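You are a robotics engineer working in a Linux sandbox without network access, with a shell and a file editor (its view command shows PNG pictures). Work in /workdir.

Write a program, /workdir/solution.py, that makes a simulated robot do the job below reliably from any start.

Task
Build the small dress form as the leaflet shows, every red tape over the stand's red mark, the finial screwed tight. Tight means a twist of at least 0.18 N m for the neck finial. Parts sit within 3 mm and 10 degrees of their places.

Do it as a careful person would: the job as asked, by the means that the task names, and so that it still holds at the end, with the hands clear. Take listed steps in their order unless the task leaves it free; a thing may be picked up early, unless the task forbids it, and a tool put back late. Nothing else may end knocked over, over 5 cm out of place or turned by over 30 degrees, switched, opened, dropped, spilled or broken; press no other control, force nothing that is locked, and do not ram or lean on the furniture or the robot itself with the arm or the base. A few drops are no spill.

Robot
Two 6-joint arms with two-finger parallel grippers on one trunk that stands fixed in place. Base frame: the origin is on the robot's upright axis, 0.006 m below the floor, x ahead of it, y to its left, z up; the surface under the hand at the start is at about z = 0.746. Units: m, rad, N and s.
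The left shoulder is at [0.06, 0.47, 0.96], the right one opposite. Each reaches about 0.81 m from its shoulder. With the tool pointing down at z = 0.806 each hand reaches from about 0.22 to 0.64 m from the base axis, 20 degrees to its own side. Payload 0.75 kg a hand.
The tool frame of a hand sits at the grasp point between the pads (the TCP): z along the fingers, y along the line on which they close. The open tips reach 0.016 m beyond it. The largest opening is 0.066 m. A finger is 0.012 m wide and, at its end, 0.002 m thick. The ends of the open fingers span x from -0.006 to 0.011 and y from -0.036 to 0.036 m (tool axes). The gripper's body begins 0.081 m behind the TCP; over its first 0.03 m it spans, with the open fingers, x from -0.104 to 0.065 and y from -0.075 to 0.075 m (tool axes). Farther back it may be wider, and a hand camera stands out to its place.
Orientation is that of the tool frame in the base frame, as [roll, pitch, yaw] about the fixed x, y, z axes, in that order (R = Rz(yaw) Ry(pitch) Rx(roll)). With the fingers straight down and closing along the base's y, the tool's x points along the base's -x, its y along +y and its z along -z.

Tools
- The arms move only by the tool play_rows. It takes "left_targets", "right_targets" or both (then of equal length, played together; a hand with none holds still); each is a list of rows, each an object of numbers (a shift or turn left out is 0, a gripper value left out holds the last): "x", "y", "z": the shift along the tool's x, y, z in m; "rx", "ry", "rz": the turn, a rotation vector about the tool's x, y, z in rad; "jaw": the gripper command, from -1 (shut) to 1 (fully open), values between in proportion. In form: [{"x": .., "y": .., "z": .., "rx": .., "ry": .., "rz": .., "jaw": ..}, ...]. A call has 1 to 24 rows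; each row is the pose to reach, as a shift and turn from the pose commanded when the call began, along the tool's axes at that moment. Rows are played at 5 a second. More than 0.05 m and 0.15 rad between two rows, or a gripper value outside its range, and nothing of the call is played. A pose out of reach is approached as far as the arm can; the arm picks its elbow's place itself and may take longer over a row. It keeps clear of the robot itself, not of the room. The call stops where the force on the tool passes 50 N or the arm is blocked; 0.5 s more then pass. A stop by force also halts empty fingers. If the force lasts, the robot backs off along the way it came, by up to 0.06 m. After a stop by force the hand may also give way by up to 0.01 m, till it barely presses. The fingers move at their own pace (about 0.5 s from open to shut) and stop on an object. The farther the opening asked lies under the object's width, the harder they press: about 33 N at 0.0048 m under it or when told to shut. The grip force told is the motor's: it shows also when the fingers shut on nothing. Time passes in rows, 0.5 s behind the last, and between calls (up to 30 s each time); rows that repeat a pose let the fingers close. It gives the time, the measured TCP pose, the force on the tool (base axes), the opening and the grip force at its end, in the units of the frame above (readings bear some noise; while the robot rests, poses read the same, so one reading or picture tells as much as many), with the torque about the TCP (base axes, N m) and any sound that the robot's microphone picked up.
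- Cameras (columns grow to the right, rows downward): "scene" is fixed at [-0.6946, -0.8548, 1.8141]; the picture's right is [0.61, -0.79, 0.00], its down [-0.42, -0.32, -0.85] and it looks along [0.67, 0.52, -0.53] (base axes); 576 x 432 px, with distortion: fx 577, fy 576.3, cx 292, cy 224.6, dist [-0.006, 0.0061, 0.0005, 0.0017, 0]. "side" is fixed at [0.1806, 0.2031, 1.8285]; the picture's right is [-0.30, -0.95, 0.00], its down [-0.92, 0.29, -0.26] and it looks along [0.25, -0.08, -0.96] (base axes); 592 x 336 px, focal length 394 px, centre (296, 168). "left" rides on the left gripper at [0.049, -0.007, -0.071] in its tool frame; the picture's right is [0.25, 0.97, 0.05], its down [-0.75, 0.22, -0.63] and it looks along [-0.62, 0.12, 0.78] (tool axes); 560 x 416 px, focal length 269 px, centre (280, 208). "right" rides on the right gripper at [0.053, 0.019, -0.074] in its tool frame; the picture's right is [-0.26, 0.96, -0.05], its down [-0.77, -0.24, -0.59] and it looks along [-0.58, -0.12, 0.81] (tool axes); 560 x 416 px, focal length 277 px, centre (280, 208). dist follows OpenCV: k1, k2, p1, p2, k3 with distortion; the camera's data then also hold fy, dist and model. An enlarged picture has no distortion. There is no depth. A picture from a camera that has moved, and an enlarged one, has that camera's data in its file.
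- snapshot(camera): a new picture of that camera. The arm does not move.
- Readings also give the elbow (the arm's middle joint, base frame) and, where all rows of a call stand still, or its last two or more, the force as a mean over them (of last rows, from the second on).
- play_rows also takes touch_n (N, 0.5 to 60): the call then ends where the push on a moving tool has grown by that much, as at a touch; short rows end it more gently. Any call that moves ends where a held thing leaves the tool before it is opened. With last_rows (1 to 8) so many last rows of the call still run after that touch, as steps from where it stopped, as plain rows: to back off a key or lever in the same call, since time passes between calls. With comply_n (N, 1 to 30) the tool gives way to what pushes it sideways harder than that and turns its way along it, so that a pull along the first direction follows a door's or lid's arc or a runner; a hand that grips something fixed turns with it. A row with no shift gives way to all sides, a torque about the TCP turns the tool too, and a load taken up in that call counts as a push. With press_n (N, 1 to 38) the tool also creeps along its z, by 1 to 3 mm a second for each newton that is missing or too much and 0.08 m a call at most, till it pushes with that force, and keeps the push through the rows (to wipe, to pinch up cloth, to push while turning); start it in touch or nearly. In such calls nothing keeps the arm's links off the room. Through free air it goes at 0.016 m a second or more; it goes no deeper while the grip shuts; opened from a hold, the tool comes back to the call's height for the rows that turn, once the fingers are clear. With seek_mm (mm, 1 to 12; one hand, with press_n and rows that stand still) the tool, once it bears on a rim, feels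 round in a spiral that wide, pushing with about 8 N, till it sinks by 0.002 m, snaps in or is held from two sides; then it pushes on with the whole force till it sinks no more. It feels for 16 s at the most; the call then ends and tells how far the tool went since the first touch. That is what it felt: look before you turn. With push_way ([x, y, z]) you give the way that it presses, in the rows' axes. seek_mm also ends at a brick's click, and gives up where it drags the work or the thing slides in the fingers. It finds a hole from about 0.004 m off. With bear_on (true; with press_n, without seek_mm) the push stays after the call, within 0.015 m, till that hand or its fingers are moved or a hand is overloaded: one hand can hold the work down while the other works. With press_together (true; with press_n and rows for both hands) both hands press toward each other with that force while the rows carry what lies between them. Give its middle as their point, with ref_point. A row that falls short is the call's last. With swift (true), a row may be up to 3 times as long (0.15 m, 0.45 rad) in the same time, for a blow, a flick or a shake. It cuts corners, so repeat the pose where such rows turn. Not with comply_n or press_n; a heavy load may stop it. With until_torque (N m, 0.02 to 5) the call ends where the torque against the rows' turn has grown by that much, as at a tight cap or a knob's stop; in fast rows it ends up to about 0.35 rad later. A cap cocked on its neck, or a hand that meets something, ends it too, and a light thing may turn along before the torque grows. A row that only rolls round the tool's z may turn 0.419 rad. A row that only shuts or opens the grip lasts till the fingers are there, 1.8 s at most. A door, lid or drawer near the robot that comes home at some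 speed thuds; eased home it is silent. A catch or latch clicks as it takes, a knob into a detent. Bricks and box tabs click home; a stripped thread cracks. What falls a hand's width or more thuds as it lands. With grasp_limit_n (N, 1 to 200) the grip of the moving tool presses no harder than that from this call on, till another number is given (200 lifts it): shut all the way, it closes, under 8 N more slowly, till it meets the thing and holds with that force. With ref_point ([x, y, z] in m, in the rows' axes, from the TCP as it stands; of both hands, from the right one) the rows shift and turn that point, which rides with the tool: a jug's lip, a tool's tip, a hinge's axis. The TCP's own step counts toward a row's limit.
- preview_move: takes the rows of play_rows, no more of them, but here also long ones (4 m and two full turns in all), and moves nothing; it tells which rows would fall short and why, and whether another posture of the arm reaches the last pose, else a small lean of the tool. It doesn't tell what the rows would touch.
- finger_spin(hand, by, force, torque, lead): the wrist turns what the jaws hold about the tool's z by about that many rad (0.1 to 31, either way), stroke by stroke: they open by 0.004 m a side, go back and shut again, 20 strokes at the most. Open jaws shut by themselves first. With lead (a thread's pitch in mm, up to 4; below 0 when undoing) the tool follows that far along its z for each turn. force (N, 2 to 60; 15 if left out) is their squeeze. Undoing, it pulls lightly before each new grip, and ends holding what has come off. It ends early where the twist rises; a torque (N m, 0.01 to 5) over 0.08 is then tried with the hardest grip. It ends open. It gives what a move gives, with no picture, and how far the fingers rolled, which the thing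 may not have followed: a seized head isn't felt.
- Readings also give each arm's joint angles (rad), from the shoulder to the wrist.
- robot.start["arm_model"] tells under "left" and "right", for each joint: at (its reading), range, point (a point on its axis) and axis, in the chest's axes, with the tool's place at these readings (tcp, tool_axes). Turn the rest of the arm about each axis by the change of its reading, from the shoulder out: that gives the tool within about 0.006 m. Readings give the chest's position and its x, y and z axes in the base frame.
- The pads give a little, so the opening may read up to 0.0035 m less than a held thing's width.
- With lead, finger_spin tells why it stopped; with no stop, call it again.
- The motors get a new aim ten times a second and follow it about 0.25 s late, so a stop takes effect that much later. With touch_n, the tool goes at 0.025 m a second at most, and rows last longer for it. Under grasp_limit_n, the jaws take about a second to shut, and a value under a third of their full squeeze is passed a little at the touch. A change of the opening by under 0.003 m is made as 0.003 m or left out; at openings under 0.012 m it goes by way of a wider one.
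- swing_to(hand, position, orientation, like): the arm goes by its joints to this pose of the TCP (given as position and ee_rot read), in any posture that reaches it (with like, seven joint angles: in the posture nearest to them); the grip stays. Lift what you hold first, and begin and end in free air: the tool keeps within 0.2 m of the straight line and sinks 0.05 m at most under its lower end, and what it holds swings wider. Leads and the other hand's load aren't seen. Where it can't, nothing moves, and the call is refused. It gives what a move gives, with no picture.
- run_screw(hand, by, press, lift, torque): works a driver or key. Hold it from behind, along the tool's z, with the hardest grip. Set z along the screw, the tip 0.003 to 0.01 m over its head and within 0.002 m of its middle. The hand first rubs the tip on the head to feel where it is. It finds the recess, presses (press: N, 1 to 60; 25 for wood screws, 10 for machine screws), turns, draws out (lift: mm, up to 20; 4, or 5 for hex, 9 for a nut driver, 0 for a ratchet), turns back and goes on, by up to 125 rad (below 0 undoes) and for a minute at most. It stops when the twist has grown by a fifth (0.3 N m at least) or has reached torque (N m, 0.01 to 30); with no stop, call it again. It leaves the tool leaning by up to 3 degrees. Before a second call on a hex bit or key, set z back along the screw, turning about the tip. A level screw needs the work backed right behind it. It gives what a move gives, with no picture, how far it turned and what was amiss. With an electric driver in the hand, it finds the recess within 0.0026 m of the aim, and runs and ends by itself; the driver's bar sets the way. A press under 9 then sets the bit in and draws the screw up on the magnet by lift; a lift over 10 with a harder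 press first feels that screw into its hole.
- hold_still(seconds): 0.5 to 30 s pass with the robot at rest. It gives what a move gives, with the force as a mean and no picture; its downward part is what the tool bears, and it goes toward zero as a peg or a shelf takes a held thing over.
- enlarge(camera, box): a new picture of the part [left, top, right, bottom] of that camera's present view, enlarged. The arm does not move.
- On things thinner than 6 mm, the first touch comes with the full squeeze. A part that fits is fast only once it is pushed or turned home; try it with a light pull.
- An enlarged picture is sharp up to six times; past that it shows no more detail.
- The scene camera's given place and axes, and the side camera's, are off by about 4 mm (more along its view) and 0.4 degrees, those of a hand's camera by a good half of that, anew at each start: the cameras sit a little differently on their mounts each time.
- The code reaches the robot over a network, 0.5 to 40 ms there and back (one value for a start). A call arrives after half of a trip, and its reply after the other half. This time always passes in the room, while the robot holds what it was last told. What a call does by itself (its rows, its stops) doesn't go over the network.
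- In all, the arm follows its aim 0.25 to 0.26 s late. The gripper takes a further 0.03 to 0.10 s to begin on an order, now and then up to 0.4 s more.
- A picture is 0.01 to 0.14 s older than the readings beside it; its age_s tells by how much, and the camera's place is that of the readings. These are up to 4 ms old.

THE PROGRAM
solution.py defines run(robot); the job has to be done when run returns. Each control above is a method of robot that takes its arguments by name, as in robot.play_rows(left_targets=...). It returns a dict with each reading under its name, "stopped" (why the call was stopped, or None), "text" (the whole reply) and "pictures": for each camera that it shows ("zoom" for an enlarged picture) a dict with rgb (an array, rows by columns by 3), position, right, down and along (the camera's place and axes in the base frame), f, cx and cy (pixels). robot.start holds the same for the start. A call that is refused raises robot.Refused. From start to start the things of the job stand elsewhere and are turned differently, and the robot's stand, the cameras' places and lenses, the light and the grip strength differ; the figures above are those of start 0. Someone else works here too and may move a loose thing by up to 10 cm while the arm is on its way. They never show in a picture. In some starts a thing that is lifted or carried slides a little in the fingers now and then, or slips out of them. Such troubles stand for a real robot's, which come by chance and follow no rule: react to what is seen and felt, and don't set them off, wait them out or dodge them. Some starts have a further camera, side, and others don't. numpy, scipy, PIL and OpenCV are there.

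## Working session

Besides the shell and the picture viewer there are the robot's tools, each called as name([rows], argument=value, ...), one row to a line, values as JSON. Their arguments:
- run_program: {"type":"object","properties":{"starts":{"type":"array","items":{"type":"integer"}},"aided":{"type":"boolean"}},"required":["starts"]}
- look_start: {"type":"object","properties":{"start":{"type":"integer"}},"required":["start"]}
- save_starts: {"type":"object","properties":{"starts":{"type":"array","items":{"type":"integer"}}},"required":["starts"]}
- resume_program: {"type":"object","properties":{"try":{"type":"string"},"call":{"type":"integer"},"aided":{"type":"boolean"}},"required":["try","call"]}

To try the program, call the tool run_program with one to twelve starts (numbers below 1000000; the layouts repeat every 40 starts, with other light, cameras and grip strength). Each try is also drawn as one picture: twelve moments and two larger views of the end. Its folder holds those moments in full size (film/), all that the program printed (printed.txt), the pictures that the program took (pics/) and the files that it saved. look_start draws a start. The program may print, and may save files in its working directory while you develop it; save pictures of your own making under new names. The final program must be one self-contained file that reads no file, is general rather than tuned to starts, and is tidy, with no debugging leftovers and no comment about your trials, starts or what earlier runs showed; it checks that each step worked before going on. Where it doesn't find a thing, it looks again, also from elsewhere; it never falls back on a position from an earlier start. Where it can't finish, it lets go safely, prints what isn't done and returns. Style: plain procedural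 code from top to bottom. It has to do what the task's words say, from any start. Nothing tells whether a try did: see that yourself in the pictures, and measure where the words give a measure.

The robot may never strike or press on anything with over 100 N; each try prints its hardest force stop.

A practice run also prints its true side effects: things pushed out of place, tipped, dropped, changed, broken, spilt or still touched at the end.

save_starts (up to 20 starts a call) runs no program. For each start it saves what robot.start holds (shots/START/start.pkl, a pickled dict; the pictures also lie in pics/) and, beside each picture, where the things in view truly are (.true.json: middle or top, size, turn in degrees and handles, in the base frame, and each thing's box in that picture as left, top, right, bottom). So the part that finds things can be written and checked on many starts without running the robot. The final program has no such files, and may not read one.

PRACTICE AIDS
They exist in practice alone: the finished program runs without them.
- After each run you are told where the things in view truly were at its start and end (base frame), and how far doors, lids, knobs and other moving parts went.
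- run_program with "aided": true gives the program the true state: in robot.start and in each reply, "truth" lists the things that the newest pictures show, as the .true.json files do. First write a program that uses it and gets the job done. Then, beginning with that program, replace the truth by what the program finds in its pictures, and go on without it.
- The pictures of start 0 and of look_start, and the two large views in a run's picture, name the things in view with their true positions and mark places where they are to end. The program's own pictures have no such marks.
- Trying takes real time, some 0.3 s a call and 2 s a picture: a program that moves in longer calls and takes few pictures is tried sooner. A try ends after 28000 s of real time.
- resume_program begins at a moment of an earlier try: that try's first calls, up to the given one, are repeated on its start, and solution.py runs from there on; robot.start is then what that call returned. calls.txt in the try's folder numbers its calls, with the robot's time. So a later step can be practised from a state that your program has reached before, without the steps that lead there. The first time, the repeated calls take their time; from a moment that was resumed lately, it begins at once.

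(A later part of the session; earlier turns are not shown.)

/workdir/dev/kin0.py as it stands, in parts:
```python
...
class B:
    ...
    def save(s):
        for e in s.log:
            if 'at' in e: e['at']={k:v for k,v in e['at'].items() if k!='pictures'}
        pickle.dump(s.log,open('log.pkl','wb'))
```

run_program(starts=[212,213,214,215,216,217,218,219,220,221,222,223])

```text
start 212: the program ran to its end; ended at 1045 s after 641 calls; force stops 0; side effects: none; picture: runs/048_start212/film.png
truly, at the start (base frame, m): dress form stand middle [0.423, -0.038, 0.866], turned -106.0 degrees; turned column middle [0.323, 0.011, 0.764], turned 97.0 degrees; hip block middle [0.346, -0.278, 0.764], turned -148.0 degrees; waist block middle [0.478, 0.188, 0.762], turned 12.0 degrees; bust block middle [0.462, 0.313, 0.761], turned -8.0 degrees; shoulder block middle [0.352, -0.407, 0.758], turned 56.0 degrees; neck block middle [0.556, -0.153, 0.751], turned 11.0 degrees; neck finial middle [0.495, 0.071, 0.756], turned 164.0 degrees; dress form leaflet middle [0.693, 0.093, 0.881], turned -103.0 degrees
truly, at the end (base frame, m): dress form stand middle [0.381, -0.096, 0.866], turned -109.0 degrees; turned column middle [0.382, -0.096, 0.784], turned 122.0 degrees; hip block middle [0.384, -0.097, 0.829], turned -110.0 degrees; waist block middle [0.382, -0.097, 0.871], turned -110.0 degrees; bust block middle [0.379, -0.095, 0.91], turned -110.0 degrees; shoulder block middle [0.381, -0.096, 0.945], turned -110.0 degrees; neck block middle [0.381, -0.096, 0.971], turned -111.0 degrees; neck finial middle [0.381, -0.096, 0.994], turned -3.0 degrees; black thread cone middle [0.422, -0.579, 0.806], turned 153.0 degrees; needle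 box middle [0.301, -0.658, 0.76], turned -4.0 degrees
The dress form is built and its finial is tight.

start 213: the program ran to its end; ended at 1131 s after 681 calls; force stops 0; side effects: none; picture: runs/048_start213/film.png
truly, at the start (base frame, m): dress form stand middle [0.279, 0.12, 0.87], turned 2.0 degrees; turned column middle [0.194, 0.27, 0.771], turned -161.0 degrees; hip block middle [0.392, 0.044, 0.771], turned 89.0 degrees; waist block middle [0.306, -0.264, 0.769], turned 71.0 degrees; bust block middle [0.367, 0.241, 0.768], turned -75.0 degrees; shoulder block middle [0.268, 0.381, 0.765], turned -103.0 degrees; neck block middle [0.371, -0.163, 0.758], turned -92.0 degrees; neck finial middle [0.273, 0.023, 0.763], turned -13.0 degrees; floss box middle [0.302, -0.536, 0.758], turned 28.0 degrees; needle box middle [0.463, -0.564, 0.757], turned 24.0 degrees; dress form leaflet middle [0.58, 0.323, 0.89], turned -83.0 degrees; pink mailer left inner wall middle [0.388, -0.66, 0.751], turned to 0.0 degrees (shut 90.0, open 0.0); pink mailer left wall top middle [0.392, -0.697, 0.751], turned to 0.0 degrees (shut 90.0, open 0.0); pink mailer left outer wall middle [0.396, -0.734, 0.751], turned to -0.0 degrees (shut 90.0, open 0.0); pink mailer left back ear middle [0.489, -0.735, 0.751], turned to 0.0 degrees (shut 90.0, open 0.0); pink mailer left front ear middle [0.306, -0.756, 0.751], turned to -0.0 degrees (shut 90.0, open 0.0)
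truly, at the end (base frame, m): dress form stand middle [0.288, 0.127, 0.87], turned 1.0 degrees; turned column middle [0.289, 0.126, 0.79], turned -84.0 degrees; hip block middle [0.288, 0.129, 0.834], turned 0.0 degrees; waist block middle [0.288, 0.127, 0.875], turned 1.0 degrees; bust block middle [0.288, 0.123, 0.914], turned 0.0 degrees; shoulder block middle [0.288, 0.126, 0.948], turned -1.0 degrees; neck block middle [0.288, 0.126, 0.973], turned -1.0 degrees; neck finial middle [0.288, 0.127, 0.996], turned -63.0 degrees; floss box middle [0.302, -0.536, 0.758], turned 28.0 degrees
truly, parts that move: pink mailer left inner wall turns from 90 (shut) to 0 (open) degrees: 0 at the start, 0 to 0 on the way, 0 at the end; pink mailer left wall top turns from 90 (shut) to 0 (open) degrees: 0 at the start, 0 to 0 on the way, 0 at the end; pink mailer left outer wall turns from 90 (shut) to 0 (open) degrees: -0 at the start, -0 to -0 on the way, -0 at the end; pink mailer left back ear turns from 90 (shut) to 0 (open) degrees: 0 at the start, 0 to 0 on the way, 0 at the end; pink mailer left front ear turns from 90 (shut) to 0 (open) degrees: -0 at the start, -0 to -0 on the way, -0 at the end
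The dress form is built and its finial is tight.

start 214: the program ran to its end; ended at 1017 s after 636 calls; force stops 0; side effects: none; picture: runs/048_start214/film.png
truly, at the start (base frame, m): dress form stand middle [0.364, -0.032, 0.874], turned 3.0 degrees; turned column middle [0.506, -0.124, 0.765], turned 49.0 degrees; hip block middle [0.48, 0.051, 0.765], turned -98.0 degrees; waist block middle [0.415, -0.233, 0.763], turned 95.0 degrees; bust block middle [0.452, 0.141, 0.761], turned -167.0 degrees; shoulder block middle [0.244, -0.343, 0.758], turned -13.0 degrees; neck block middle [0.501, -0.283, 0.751], turned 113.0 degrees; neck finial middle [0.244, -0.162, 0.756], turned -61.0 degrees; dress form leaflet middle [0.664, 0.159, 0.877], turned -95.0 degrees; grey thread cone middle [0.642, -0.364, 0.805], turned -74.0 degrees
truly, at the end (base frame, m): dress form stand middle [0.341, -0.07, 0.874], turned -2.0 degrees; turned column middle [0.342, -0.07, 0.786], turned 65.0 degrees; hip block middle [0.342, -0.068, 0.834], turned -3.0 degrees; waist block middle [0.342, -0.069, 0.88], turned -3.0 degrees; bust block middle [0.341, -0.073, 0.923], turned -3.0 degrees; shoulder block middle [0.342, -0.071, 0.961], turned -3.0 degrees; neck block middle [0.342, -0.07, 0.989], turned -5.0 degrees; neck finial middle [0.341, -0.07, 1.014], turned -29.0 degrees; needle box middle [0.349, -0.62, 0.748], turned 13.0 degrees
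truly, parts that move: pink mailer left inner wall turns from 90 (shut) to 0 (open) degrees: 0 at the start, 0 to 0 on the way, 0 at the end
The dress form is built and its finial is tight.

start 215: the program ran to its end; ended at 1062 s after 625 calls; force stops 0; side effects: none; picture: runs/048_start215/film.png
truly, at the start (base frame, m): dress form stand middle [0.504, 0.107, 0.864], turned -119.0 degrees; turned column middle [0.521, -0.071, 0.763], turned 142.0 degrees; hip block middle [0.33, 0.035, 0.763], turned 0.0 degrees; waist block middle [0.538, 0.328, 0.761], turned -19.0 degrees; bust block middle [0.297, -0.18, 0.759], turned 59.0 degrees; shoulder block middle [0.374, 0.198, 0.757], turned 141.0 degrees; neck block middle [0.327, 0.342, 0.75], turned 158.0 degrees; neck finial middle [0.292, -0.018, 0.755], turned 174.0 degrees; grey thread cone middle [0.516, 0.482, 0.803], turned 136.0 degrees; dress form leaflet middle [0.734, 0.314, 0.876], turned -95.0 degrees; pencil cup middle [0.662, -0.13, 0.788], turned -132.0 degrees
truly, at the end (base frame, m): dress form stand middle [0.408, -0.101, 0.864], turned -110.0 degrees; turned column middle [0.408, -0.1, 0.783], turned 151.0 degrees; hip block middle [0.41, -0.101, 0.827], turned -112.0 degrees; waist block middle [0.409, -0.102, 0.869], turned -111.0 degrees; bust block middle [0.405, -0.1, 0.908], turned -112.0 degrees; shoulder block middle [0.407, -0.101, 0.943], turned -111.0 degrees; neck block middle [0.408, -0.101, 0.969], turned -111.0 degrees; neck finial middle [0.408, -0.101, 0.992], turned 45.0 degrees; floss box middle [0.258, -0.419, 0.764], turned -12.0 degrees; needle box middle [0.382, -0.468, 0.748], turned 141.0 degrees; pink mailer left inner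 wall middle [0.313, -0.588, 0.742], turned to 0.0 degrees (shut 90.0, open 0.0); grey thread cone middle [0.516, 0.482, 0.803], turned 136.0 degrees
truly, parts that move: pink mailer left inner wall turns from 90 (shut) to 0 (open) degrees: 0 at the start, 0 to 0 on the way, 0 at the end; pink mailer left wall top turns from 90 (shut) to 0 (open) degrees: 0 at the start, 0 to 0 on the way, 0 at the end; pink mailer left front ear turns from 90 (shut) to 0 (open) degrees: -0 at the start, -0 to -0 on the way, -0 at the end; pink mailer left outer wall turns from 90 (shut) to 0 (open) degrees: -0 at the start, -0 to -0 on the way, -0 at the end; pink mailer left back ear turns from 90 (shut) to 0 (open) degrees: 0 at the start, 0 to 0 on the way, 0 at the end
The dress form is built and its finial is tight.

start 216: the program ran to its end; ended at 1058 s after 634 calls; force stops 0; side effects: none; picture: runs/048_start216/film.png
truly, at the start (base frame, m): dress form stand middle [0.385, 0.004, 0.861], turned -166.0 degrees; turned column middle [0.386, -0.303, 0.755], turned -137.0 degrees; hip block middle [0.477, 0.162, 0.755], turned -166.0 degrees; waist block middle [0.576, -0.267, 0.753], turned -22.0 degrees; bust block middle [0.601, 0.246, 0.752], turned 0.0 degrees; shoulder block middle [0.57, -0.122, 0.749], turned -38.0 degrees; neck block middle [0.302, -0.204, 0.742], turned 115.0 degrees; neck finial middle [0.577, 0.153, 0.746], turned -135.0 degrees
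truly, at the end (base frame, m): dress form stand middle [0.378, 0.076, 0.861], turned 173.0 degrees; turned column middle [0.379, 0.077, 0.776], turned 170.0 degrees; hip block middle [0.378, 0.073, 0.822], turned 173.0 degrees; waist block middle [0.378, 0.074, 0.867], turned 173.0 degrees; bust block middle [0.379, 0.079, 0.908], turned 173.0 degrees; shoulder block middle [0.378, 0.076, 0.944], turned 173.0 degrees; neck block middle [0.378, 0.075, 0.971], turned 173.0 degrees; neck finial middle [0.378, 0.076, 0.995], turned -124.0 degrees; floss box middle [0.288, -0.529, 0.741], turned -36.0 degrees
truly, parts that move: pink mailer left inner wall turns from 90 (shut) to 0 (open) degrees: 0 at the start, 0 to 0 on the way, 0 at the end; pink mailer left wall top turns from 90 (shut) to 0 (open) degrees: 0 at the start, 0 to 0 on the way, 0 at the end; pink mailer left outer wall turns from 90 (shut) to 0 (open) degrees: -0 at the start, -0 to -0 on the way, -0 at the end; pink mailer left back ear turns from 90 (shut) to 0 (open) degrees: 0 at the start, 0 to 0 on the way, 0 at the end
The dress form is built and its finial is tight.

start 217: the program ran to its end; ended at 1102 s after 663 calls; force stops 0; side effects: none; picture: runs/048_start217/film.png
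truly, at the start (base frame, m): dress form stand middle [0.382, 0.007, 0.871], turned 26.0 degrees; turned column middle [0.488, -0.102, 0.761], turned 58.0 degrees; hip block middle [0.502, -0.201, 0.761], turned 9.0 degrees; waist block middle [0.528, 0.12, 0.759], turned -98.0 degrees; bust block middle [0.258, -0.262, 0.757], turned -82.0 degrees; shoulder block middle [0.314, 0.276, 0.755], turned -76.0 degrees; neck block middle [0.361, -0.183, 0.747], turned 78.0 degrees; neck finial middle [0.272, -0.132, 0.752], turned 0.0 degrees; grey thread cone middle [0.569, -0.368, 0.797], turned -171.0 degrees; dress form leaflet middle [0.687, 0.198, 0.876], turned -97.0 degrees; pencil cup middle [0.671, -0.208, 0.784], turned -167.0 degrees
truly, at the end (base frame, m): dress form stand middle [0.349, 0.071, 0.871], turned 26.0 degrees; turned column middle [0.35, 0.071, 0.783], turned 139.0 degrees; hip block middle [0.348, 0.073, 0.831], turned 25.0 degrees; waist block middle [0.349, 0.072, 0.877], turned 25.0 degrees; bust block middle [0.351, 0.068, 0.92], turned 25.0 degrees; shoulder block middle [0.35, 0.071, 0.958], turned 26.0 degrees; neck block middle [0.35, 0.071, 0.986], turned 25.0 degrees; neck finial middle [0.349, 0.071, 1.012], turned -136.0 degrees
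The dress form is built and its finial is tight.

start 218: the program ran to its end; ended at 942 s after 573 calls; force stops 0; side effects: none; picture: runs/048_start218/film.png
truly, at the start (base frame, m): dress form stand middle [0.332, -0.191, 0.857], turned -122.0 degrees; turned column middle [0.435, 0.019, 0.76], turned 150.0 degrees; hip block middle [0.489, 0.171, 0.76], turned -11.0 degrees; waist block middle [0.537, -0.158, 0.758], turned 37.0 degrees; bust block middle [0.474, -0.395, 0.756], turned -164.0 degrees; shoulder block middle [0.298, -0.466, 0.754], turned -149.0 degrees; neck block middle [0.296, -0.306, 0.747], turned 109.0 degrees; neck finial middle [0.507, -0.33, 0.752], turned -129.0 degrees; dress form leaflet middle [0.725, -0.167, 0.866], turned -124.0 degrees
truly, at the end (base frame, m): dress form stand middle [0.332, -0.191, 0.857], turned -122.0 degrees; turned column middle [0.332, -0.191, 0.779], turned -123.0 degrees; hip block middle [0.334, -0.193, 0.821], turned -124.0 degrees; waist block middle [0.333, -0.192, 0.862], turned -126.0 degrees; bust block middle [0.33, -0.19, 0.899], turned -123.0 degrees; shoulder block middle [0.332, -0.192, 0.933], turned -123.0 degrees; neck block middle [0.332, -0.192, 0.958], turned -125.0 degrees; neck finial middle [0.332, -0.191, 0.98], turned 101.0 degrees
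The dress form is built and its finial is tight.

start 219: the program ran to its end; ended at 1049 s after 649 calls; force stops 0; side effects: none; picture: runs/048_start219/film.png
truly, at the start (base frame, m): dress form stand middle [0.382, 0.086, 0.855], turned 172.0 degrees; turned column middle [0.511, -0.048, 0.759], turned -34.0 degrees; hip block middle [0.386, -0.262, 0.759], turned 65.0 degrees; waist block middle [0.447, 0.353, 0.757], turned 38.0 degrees; bust block middle [0.404, 0.247, 0.755], turned 144.0 degrees; shoulder block middle [0.623, -0.091, 0.753], turned -89.0 degrees; neck block middle [0.362, -0.075, 0.746], turned 30.0 degrees; neck finial middle [0.226, 0.162, 0.751], turned 83.0 degrees; dress form leaflet middle [0.635, 0.254, 0.878], turned -99.0 degrees; pencil cup middle [0.656, -0.285, 0.785], turned 177.0 degrees
truly, at the end (base frame, m): dress form stand middle [0.385, 0.089, 0.855], turned 171.0 degrees; turned column middle [0.386, 0.089, 0.777], turned -17.0 degrees; hip block middle [0.385, 0.087, 0.82], turned 171.0 degrees; waist block middle [0.386, 0.088, 0.861], turned 171.0 degrees; bust block middle [0.386, 0.092, 0.898], turned 172.0 degrees; shoulder block middle [0.386, 0.089, 0.931], turned 171.0 degrees; neck block middle [0.386, 0.089, 0.956], turned 170.0 degrees; neck finial middle [0.385, 0.089, 0.978], turned 44.0 degrees; floss box middle [0.246, -0.511, 0.746], turned 3.0 degrees
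truly, parts that move: pink mailer left inner wall turns from 90 (shut) to 0 (open) degrees: 0 at the start, 0 to 0 on the way, 0 at the end; pink mailer left wall top turns from 90 (shut) to 0 (open) degrees: 0 at the start, 0 to 0 on the way, 0 at the end; pink mailer left outer wall turns from 90 (shut) to 0 (open) degrees: -0 at the start, -0 to -0 on the way, -0 at the end
The dress form is built and its finial is tight.

start 220: the program ran to its end; ended at 1338 s after 857 calls; force stops 0; side effects: none; picture: runs/048_start220/film.png
truly, at the start (base frame, m): dress form stand middle [0.459, -0.012, 0.857], turned 136.0 degrees; turned column middle [0.619, -0.091, 0.762], turned -1.0 degrees; hip block middle [0.298, 0.411, 0.762], turned -154.0 degrees; waist block middle [0.459, 0.303, 0.76], turned 39.0 degrees; bust block middle [0.488, -0.153, 0.759], turned 108.0 degrees; shoulder block middle [0.358, -0.22, 0.757], turned 91.0 degrees; neck block middle [0.392, -0.116, 0.75], turned -40.0 degrees; neck finial middle [0.309, 0.211, 0.754], turned -132.0 degrees; dress form leaflet middle [0.654, 0.306, 0.884], turned -85.0 degrees
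truly, at the end (base frame, m): dress form stand middle [0.394, 0.075, 0.857], turned 155.0 degrees; turned column middle [0.393, 0.075, 0.781], turned 19.0 degrees; hip block middle [0.393, 0.073, 0.823], turned 153.0 degrees; waist block middle [0.393, 0.075, 0.863], turned 153.0 degrees; bust block middle [0.395, 0.078, 0.899], turned 153.0 degrees; shoulder block middle [0.394, 0.076, 0.932], turned 153.0 degrees; neck block middle [0.394, 0.076, 0.956], turned 151.0 degrees; neck finial middle [0.394, 0.075, 0.978], turned -107.0 degrees; floss box middle [0.341, -0.537, 0.782], turned 95.0 degrees
truly, parts that move: pink mailer left inner wall turns from 90 (shut) to 0 (open) degrees: 0 at the start, 0 to 0 on the way, 0 at the end; pink mailer left wall top turns from 90 (shut) to 0 (open) degrees: 0 at the start, 0 to 0 on the way, 0 at the end
The dress form is built and its finial is tight.

start 221: the program ran to its end; ended at 1073 s after 671 calls; force stops 0; side effects: none; picture: runs/048_start221/film.png
truly, at the start (base frame, m): dress form stand middle [0.492, 0.055, 0.877], turned -91.0 degrees; turned column middle [0.293, -0.246, 0.769], turned -27.0 degrees; hip block middle [0.507, -0.303, 0.769], turned 31.0 degrees; waist block middle [0.425, -0.052, 0.767], turned -102.0 degrees; bust block middle [0.398, 0.196, 0.766], turned 169.0 degrees; shoulder block middle [0.452, 0.31, 0.763], turned 69.0 degrees; neck block middle [0.584, -0.124, 0.756], turned 161.0 degrees; neck finial middle [0.515, 0.32, 0.76], turned -124.0 degrees; black thread cone middle [0.494, -0.482, 0.808], turned 55.0 degrees; floss box middle [0.294, -0.502, 0.754], turned -177.0 degrees; grey thread cone middle [0.697, -0.249, 0.808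], turned -100.0 degrees; needle box middle [0.384, -0.536, 0.753], turned 58.0 degrees; dress form leaflet middle [0.713, 0.246, 0.88], turned -95.0 degrees
truly, at the end (base frame, m): dress form stand middle [0.373, 0.088, 0.877], turned -93.0 degrees; turned column middle [0.374, 0.088, 0.79], turned -144.0 degrees; hip block middle [0.375, 0.088, 0.837], turned -93.0 degrees; waist block middle [0.374, 0.088, 0.882], turned -95.0 degrees; bust block middle [0.37, 0.088, 0.924], turned -93.0 degrees; shoulder block middle [0.373, 0.088, 0.961], turned -93.0 degrees; neck block middle [0.373, 0.088, 0.988], turned -94.0 degrees; neck finial middle [0.373, 0.088, 1.013], turned -86.0 degrees; floss box middle [0.294, -0.502, 0.754], turned -177.0 degrees; needle box middle [0.384, -0.536, 0.753], turned 58.0 degrees; black thread cone middle [0.494, -0.482, 0.808], turned 55.0 degrees
truly, parts that move: pink mailer left inner wall turns from 90 (shut) to 0 (open) degrees: 0 at the start, 0 to 0 on the way, 0 at the end; pink mailer left wall top turns from 90 (shut) to 0 (open) degrees: 0 at the start, 0 to 0 on the way, 0 at the end
The dress form is built and its finial is tight.

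start 222: the program ran to its end; ended at 1179 s after 763 calls; force stops 0; side effects: none; picture: runs/048_start222/film.png
truly, at the start (base frame, m): dress form stand middle [0.505, -0.03, 0.853], turned 172.0 degrees; turned column middle [0.499, 0.142, 0.758], turned -162.0 degrees; hip block middle [0.574, -0.33, 0.758], turned -77.0 degrees; waist block middle [0.48, 0.306, 0.757], turned -77.0 degrees; bust block middle [0.404, 0.164, 0.755], turned -7.0 degrees; shoulder block middle [0.479, -0.2, 0.753], turned 69.0 degrees; neck block middle [0.612, -0.142, 0.746], turned -59.0 degrees; neck finial middle [0.374, -0.105, 0.751], turned 36.0 degrees; floss box middle [0.358, -0.555, 0.747], turned 7.0 degrees; dress form leaflet middle [0.712, 0.257, 0.863], turned -87.0 degrees
truly, at the end (base frame, m): dress form stand middle [0.346, 0.094, 0.853], turned 166.0 degrees; turned column middle [0.346, 0.094, 0.777], turned -175.0 degrees; hip block middle [0.345, 0.092, 0.819], turned 166.0 degrees; waist block middle [0.345, 0.093, 0.858], turned 164.0 degrees; bust block middle [0.346, 0.097, 0.895], turned 164.0 degrees; shoulder block middle [0.346, 0.094, 0.928], turned 164.0 degrees; neck block middle [0.346, 0.094, 0.952], turned 164.0 degrees; neck finial middle [0.346, 0.094, 0.974], turned -12.0 degrees
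truly, parts that move: pink mailer left inner wall turns from 90 (shut) to 0 (open) degrees: 0 at the start, 0 to 0 on the way, 0 at the end; pink mailer left wall top turns from 90 (shut) to 0 (open) degrees: 0 at the start, 0 to 0 on the way, 0 at the end; pink mailer left back ear turns from 90 (shut) to 0 (open) degrees: 0 at the start, 0 to 0 on the way, 0 at the end; pink mailer left outer wall turns from 90 (shut) to 0 (open) degrees: -0 at the start, -0 to -0 on the way, -0 at the end
The dress form is built and its finial is tight.

start 223: the program ran to its end; ended at 1139 s after 688 calls; force stops 0; side effects: none; picture: runs/048_start223/film.png
truly, at the start (base frame, m): dress form stand middle [0.519, -0.013, 0.881], turned 55.0 degrees; turned column middle [0.359, -0.007, 0.771], turned -44.0 degrees; hip block middle [0.456, -0.252, 0.771], turned 17.0 degrees; waist block middle [0.497, 0.286, 0.769], turned -180.0 degrees; bust block middle [0.283, 0.203, 0.768], turned -173.0 degrees; shoulder block middle [0.565, -0.145, 0.765], turned 138.0 degrees; neck block middle [0.398, 0.078, 0.758], turned -73.0 degrees; neck finial middle [0.475, 0.354, 0.762], turned 71.0 degrees; black thread cone middle [0.697, 0.024, 0.81], turned 50.0 degrees; dress form leaflet middle [0.672, 0.345, 0.874], turned -79.0 degrees
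truly, at the end (base frame, m): dress form stand middle [0.398, -0.109, 0.881], turned 78.0 degrees; turned column middle [0.398, -0.108, 0.793], turned -74.0 degrees; hip block middle [0.396, -0.108, 0.841], turned 78.0 degrees; waist block middle [0.397, -0.109, 0.887], turned 77.0 degrees; bust block middle [0.401, -0.11, 0.929], turned 78.0 degrees; shoulder block middle [0.399, -0.109, 0.967], turned 77.0 degrees; neck block middle [0.398, -0.109, 0.995], turned 77.0 degrees; neck finial middle [0.398, -0.109, 1.02], turned 123.0 degrees; floss box middle [0.436, -0.524, 0.757], turned 14.0 degrees
truly, parts that move: pink mailer left inner wall turns from 90 (shut) to 0 (open) degrees: 0 at the start, 0 to 0 on the way, 0 at the end; pink mailer left wall top turns from 90 (shut) to 0 (open) degrees: 0 at the start, 0 to 0 on the way, 0 at the end
The dress form is built and its finial is tight.
```

```bash
cd /workdir && head -5 runs/048_start220/calls.txt | cut -c1-300; echo ...; sed -n 300,306p runs/048_start220/calls.txt | cut -c1-300; echo; for d in runs/047_start2* runs/048_start2*; do echo "$d $(cmp -s $d/solution.py solution.py && echo same) calls=$(wc -l < $d/calls.txt) $(grep -c -i -E 'thud|slip|left the|leaves|drop|crack|stopped|refus' $d/calls.txt)"; done; cat runs/04[78]_start2*/calls.txt | sed -E 's/[-0-9.]+/N/g' | cut -c1-140 | sort | uniq -c | sort -rn | head -30
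```

```text
1 1.2 s play_rows
2 2.4 s play_rows
3 6.6 s play_rows
4 10.5 s play_rows
5 11.3 s swing_to
...
300 459.2 s enlarge
301 460.9 s play_rows
302 462.6 s play_rows
303 462.6 s enlarge
304 467.9 s play_rows
305 472.4 s play_rows
306 472.4 s enlarge

runs/047_start200 same calls=685 0
runs/047_start201 same calls=567 0
runs/047_start202 same calls=627 0
runs/047_start203 same calls=643 0
runs/047_start204 same calls=838 0
runs/047_start205 same calls=611 0
runs/047_start206 same calls=651 0
runs/047_start207 same calls=664 0
runs/047_start208 same calls=580 0
runs/047_start209 same calls=667 0
runs/047_start210 same calls=914 0
runs/047_start211 same calls=869 0
runs/048_start212 same calls=641 0
runs/048_start213 same calls=681 0
runs/048_start214 same calls=636 0
runs/048_start215 same calls=625 0
runs/048_start216 same calls=634 0
runs/048_start217 same calls=663 0
runs/048_start218 same calls=573 0
runs/048_start219 same calls=649 0
runs/048_start220 same calls=857 0
runs/048_start221 same calls=671 0
runs/048_start222 same calls=763 0
runs/048_start223 same calls=688 0
  10991 N N s play_rows
   4805 N N s enlarge
    308 N N s snapshot
    293 N N s swing_to
```

```bash
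cd /workdir && python3 - <<'E'
from PIL import Image, ImageDraw
import glob
ds=sorted(glob.glob('runs/048_start2*'))
W,H=533,400
out=Image.new('RGB',(W*4,H*3))
for i,d in enumerate(ds):
    im=Image.open(d+'/film.png').convert('RGB').crop((53,600,586,1000))
    ImageDraw.Draw(im).text((5,5),d[-3:],fill=(255,255,0))
    out.paste(im,((i%4)*W,(i//4)*H))
out.save('/tmp/ends048.png')
E
```

```text
(no output)
```

View /tmp/ends048.png

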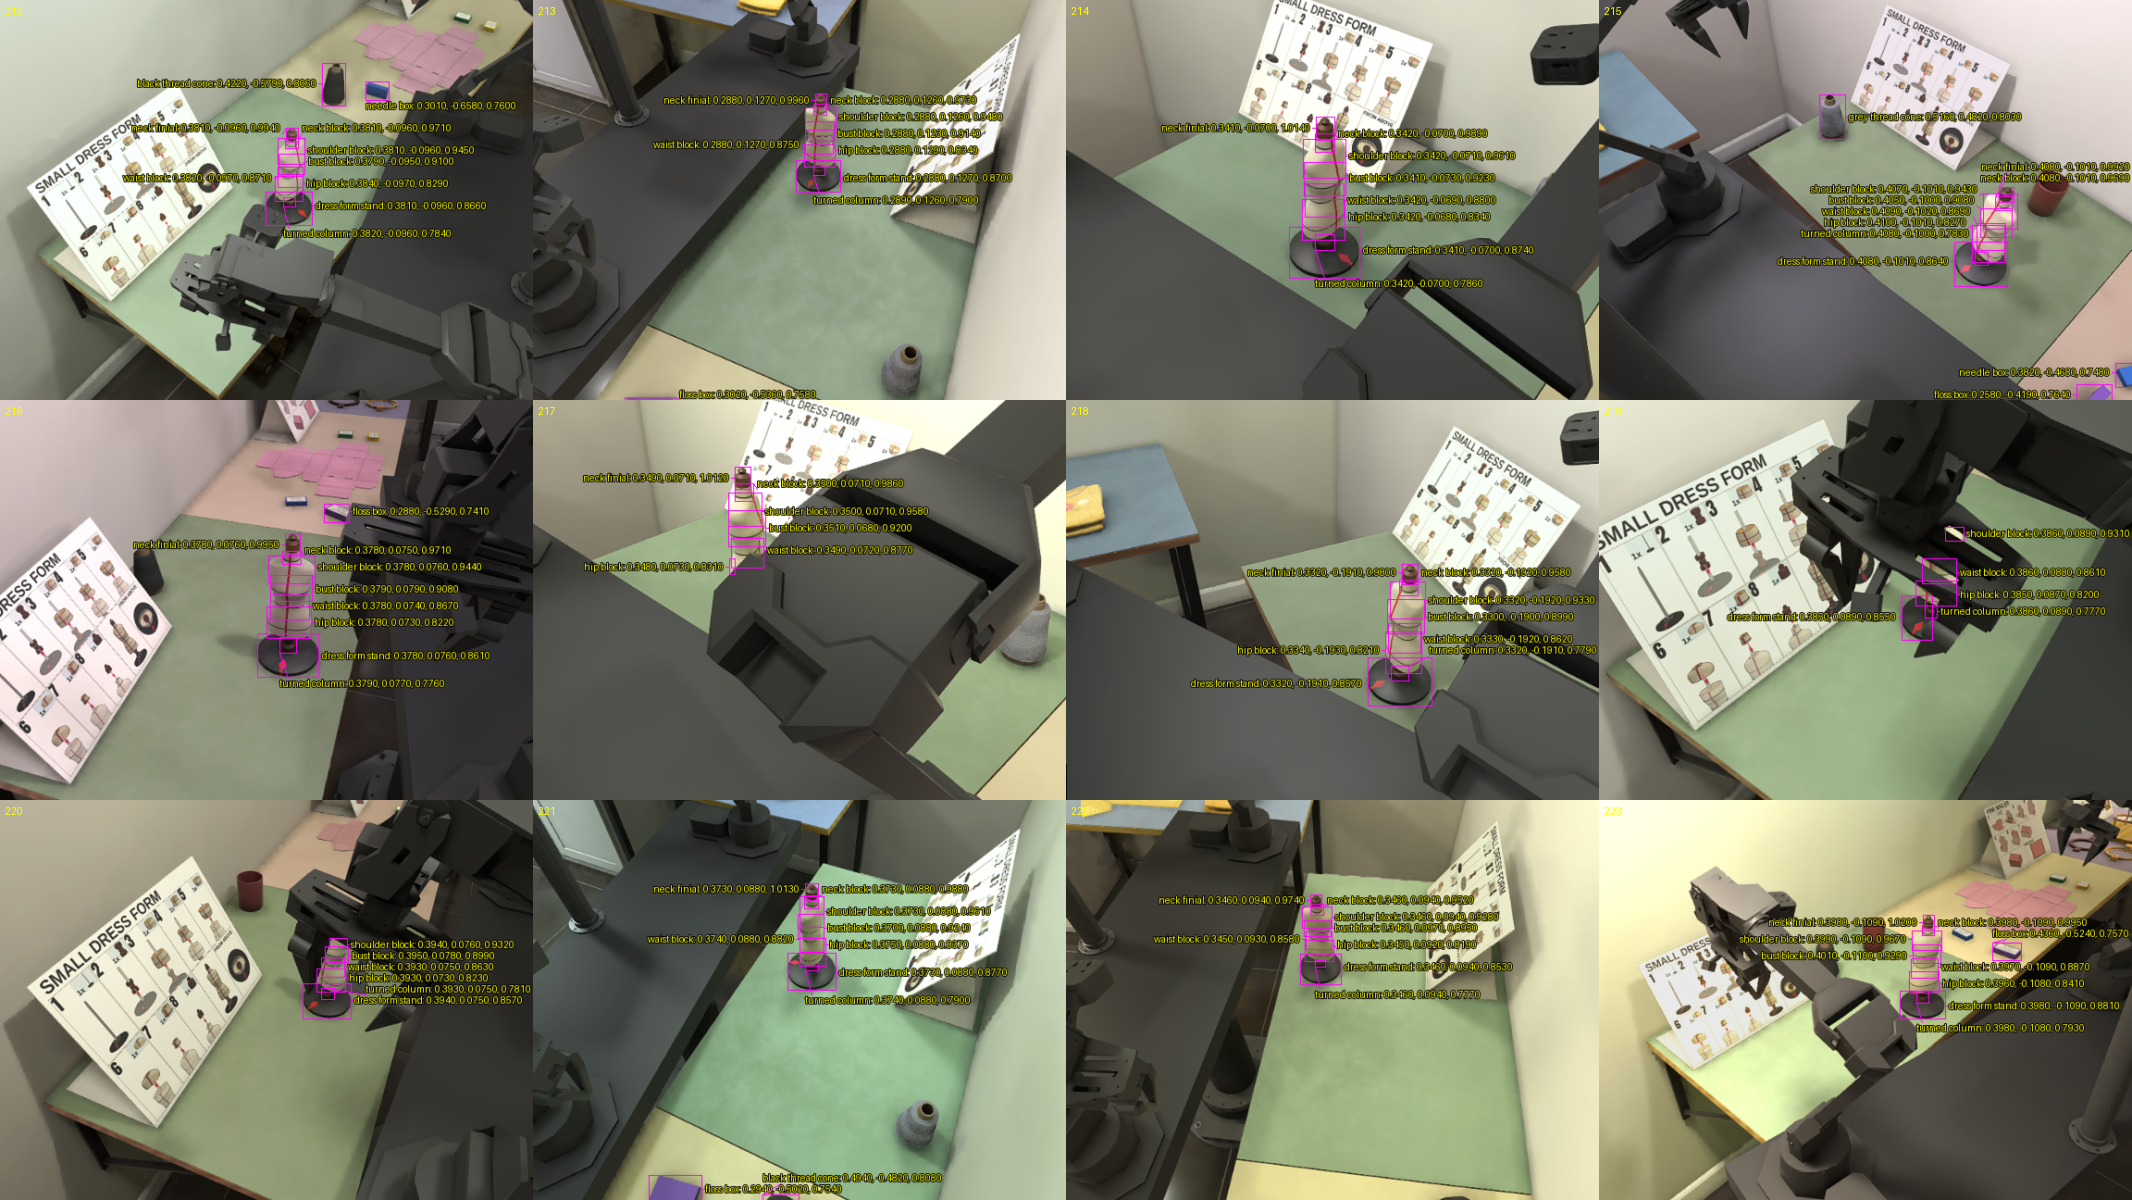

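```bash
cd /workdir && python3 - <<'E'
from PIL import Image, ImageDraw
def mk(ds,name):
    out=Image.new('RGB',(1280,600*len(ds)))
    for i,d in enumerate(ds):
        im=Image.open('runs/'+d+'/film.png').convert('RGB').crop((0,0,1280,600))
        ImageDraw.Draw(im).text((2,20),d[-3:],fill=(255,255,0))
        out.paste(im,(0,i*600))
    out.save(name)
mk(['047_start204','047_start210'],'/tmp/longA.png')
mk(['047_start211','048_start220'],'/tmp/longB.png')
E
```

```text
(no output)
```

View /tmp/longA.png

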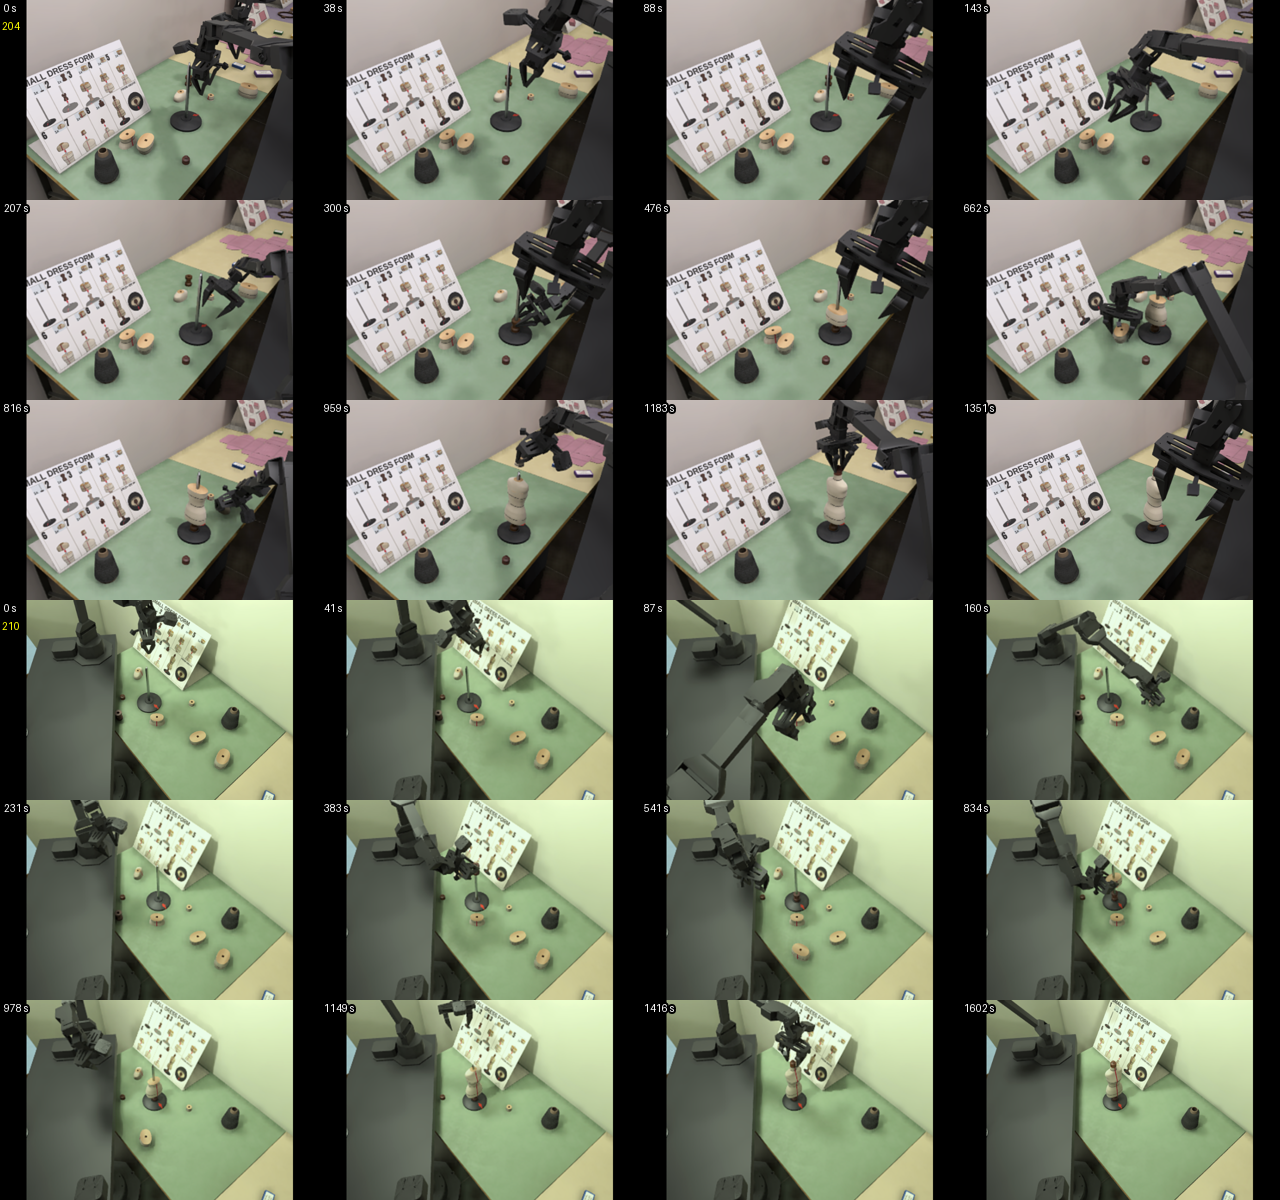

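View /tmp/longB.png

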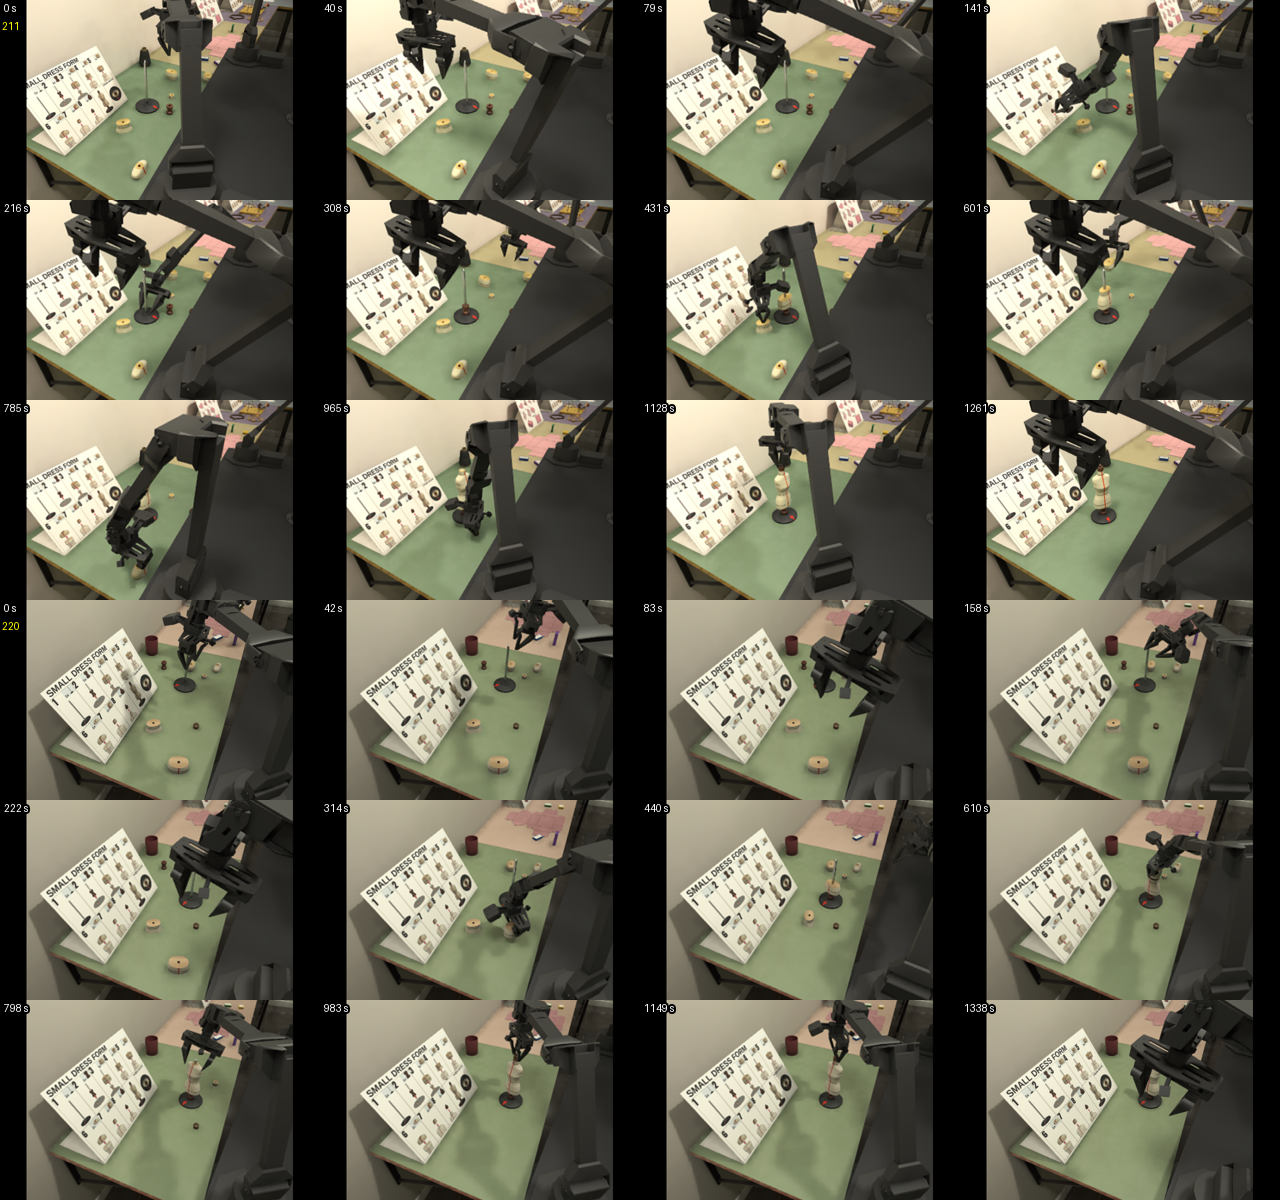

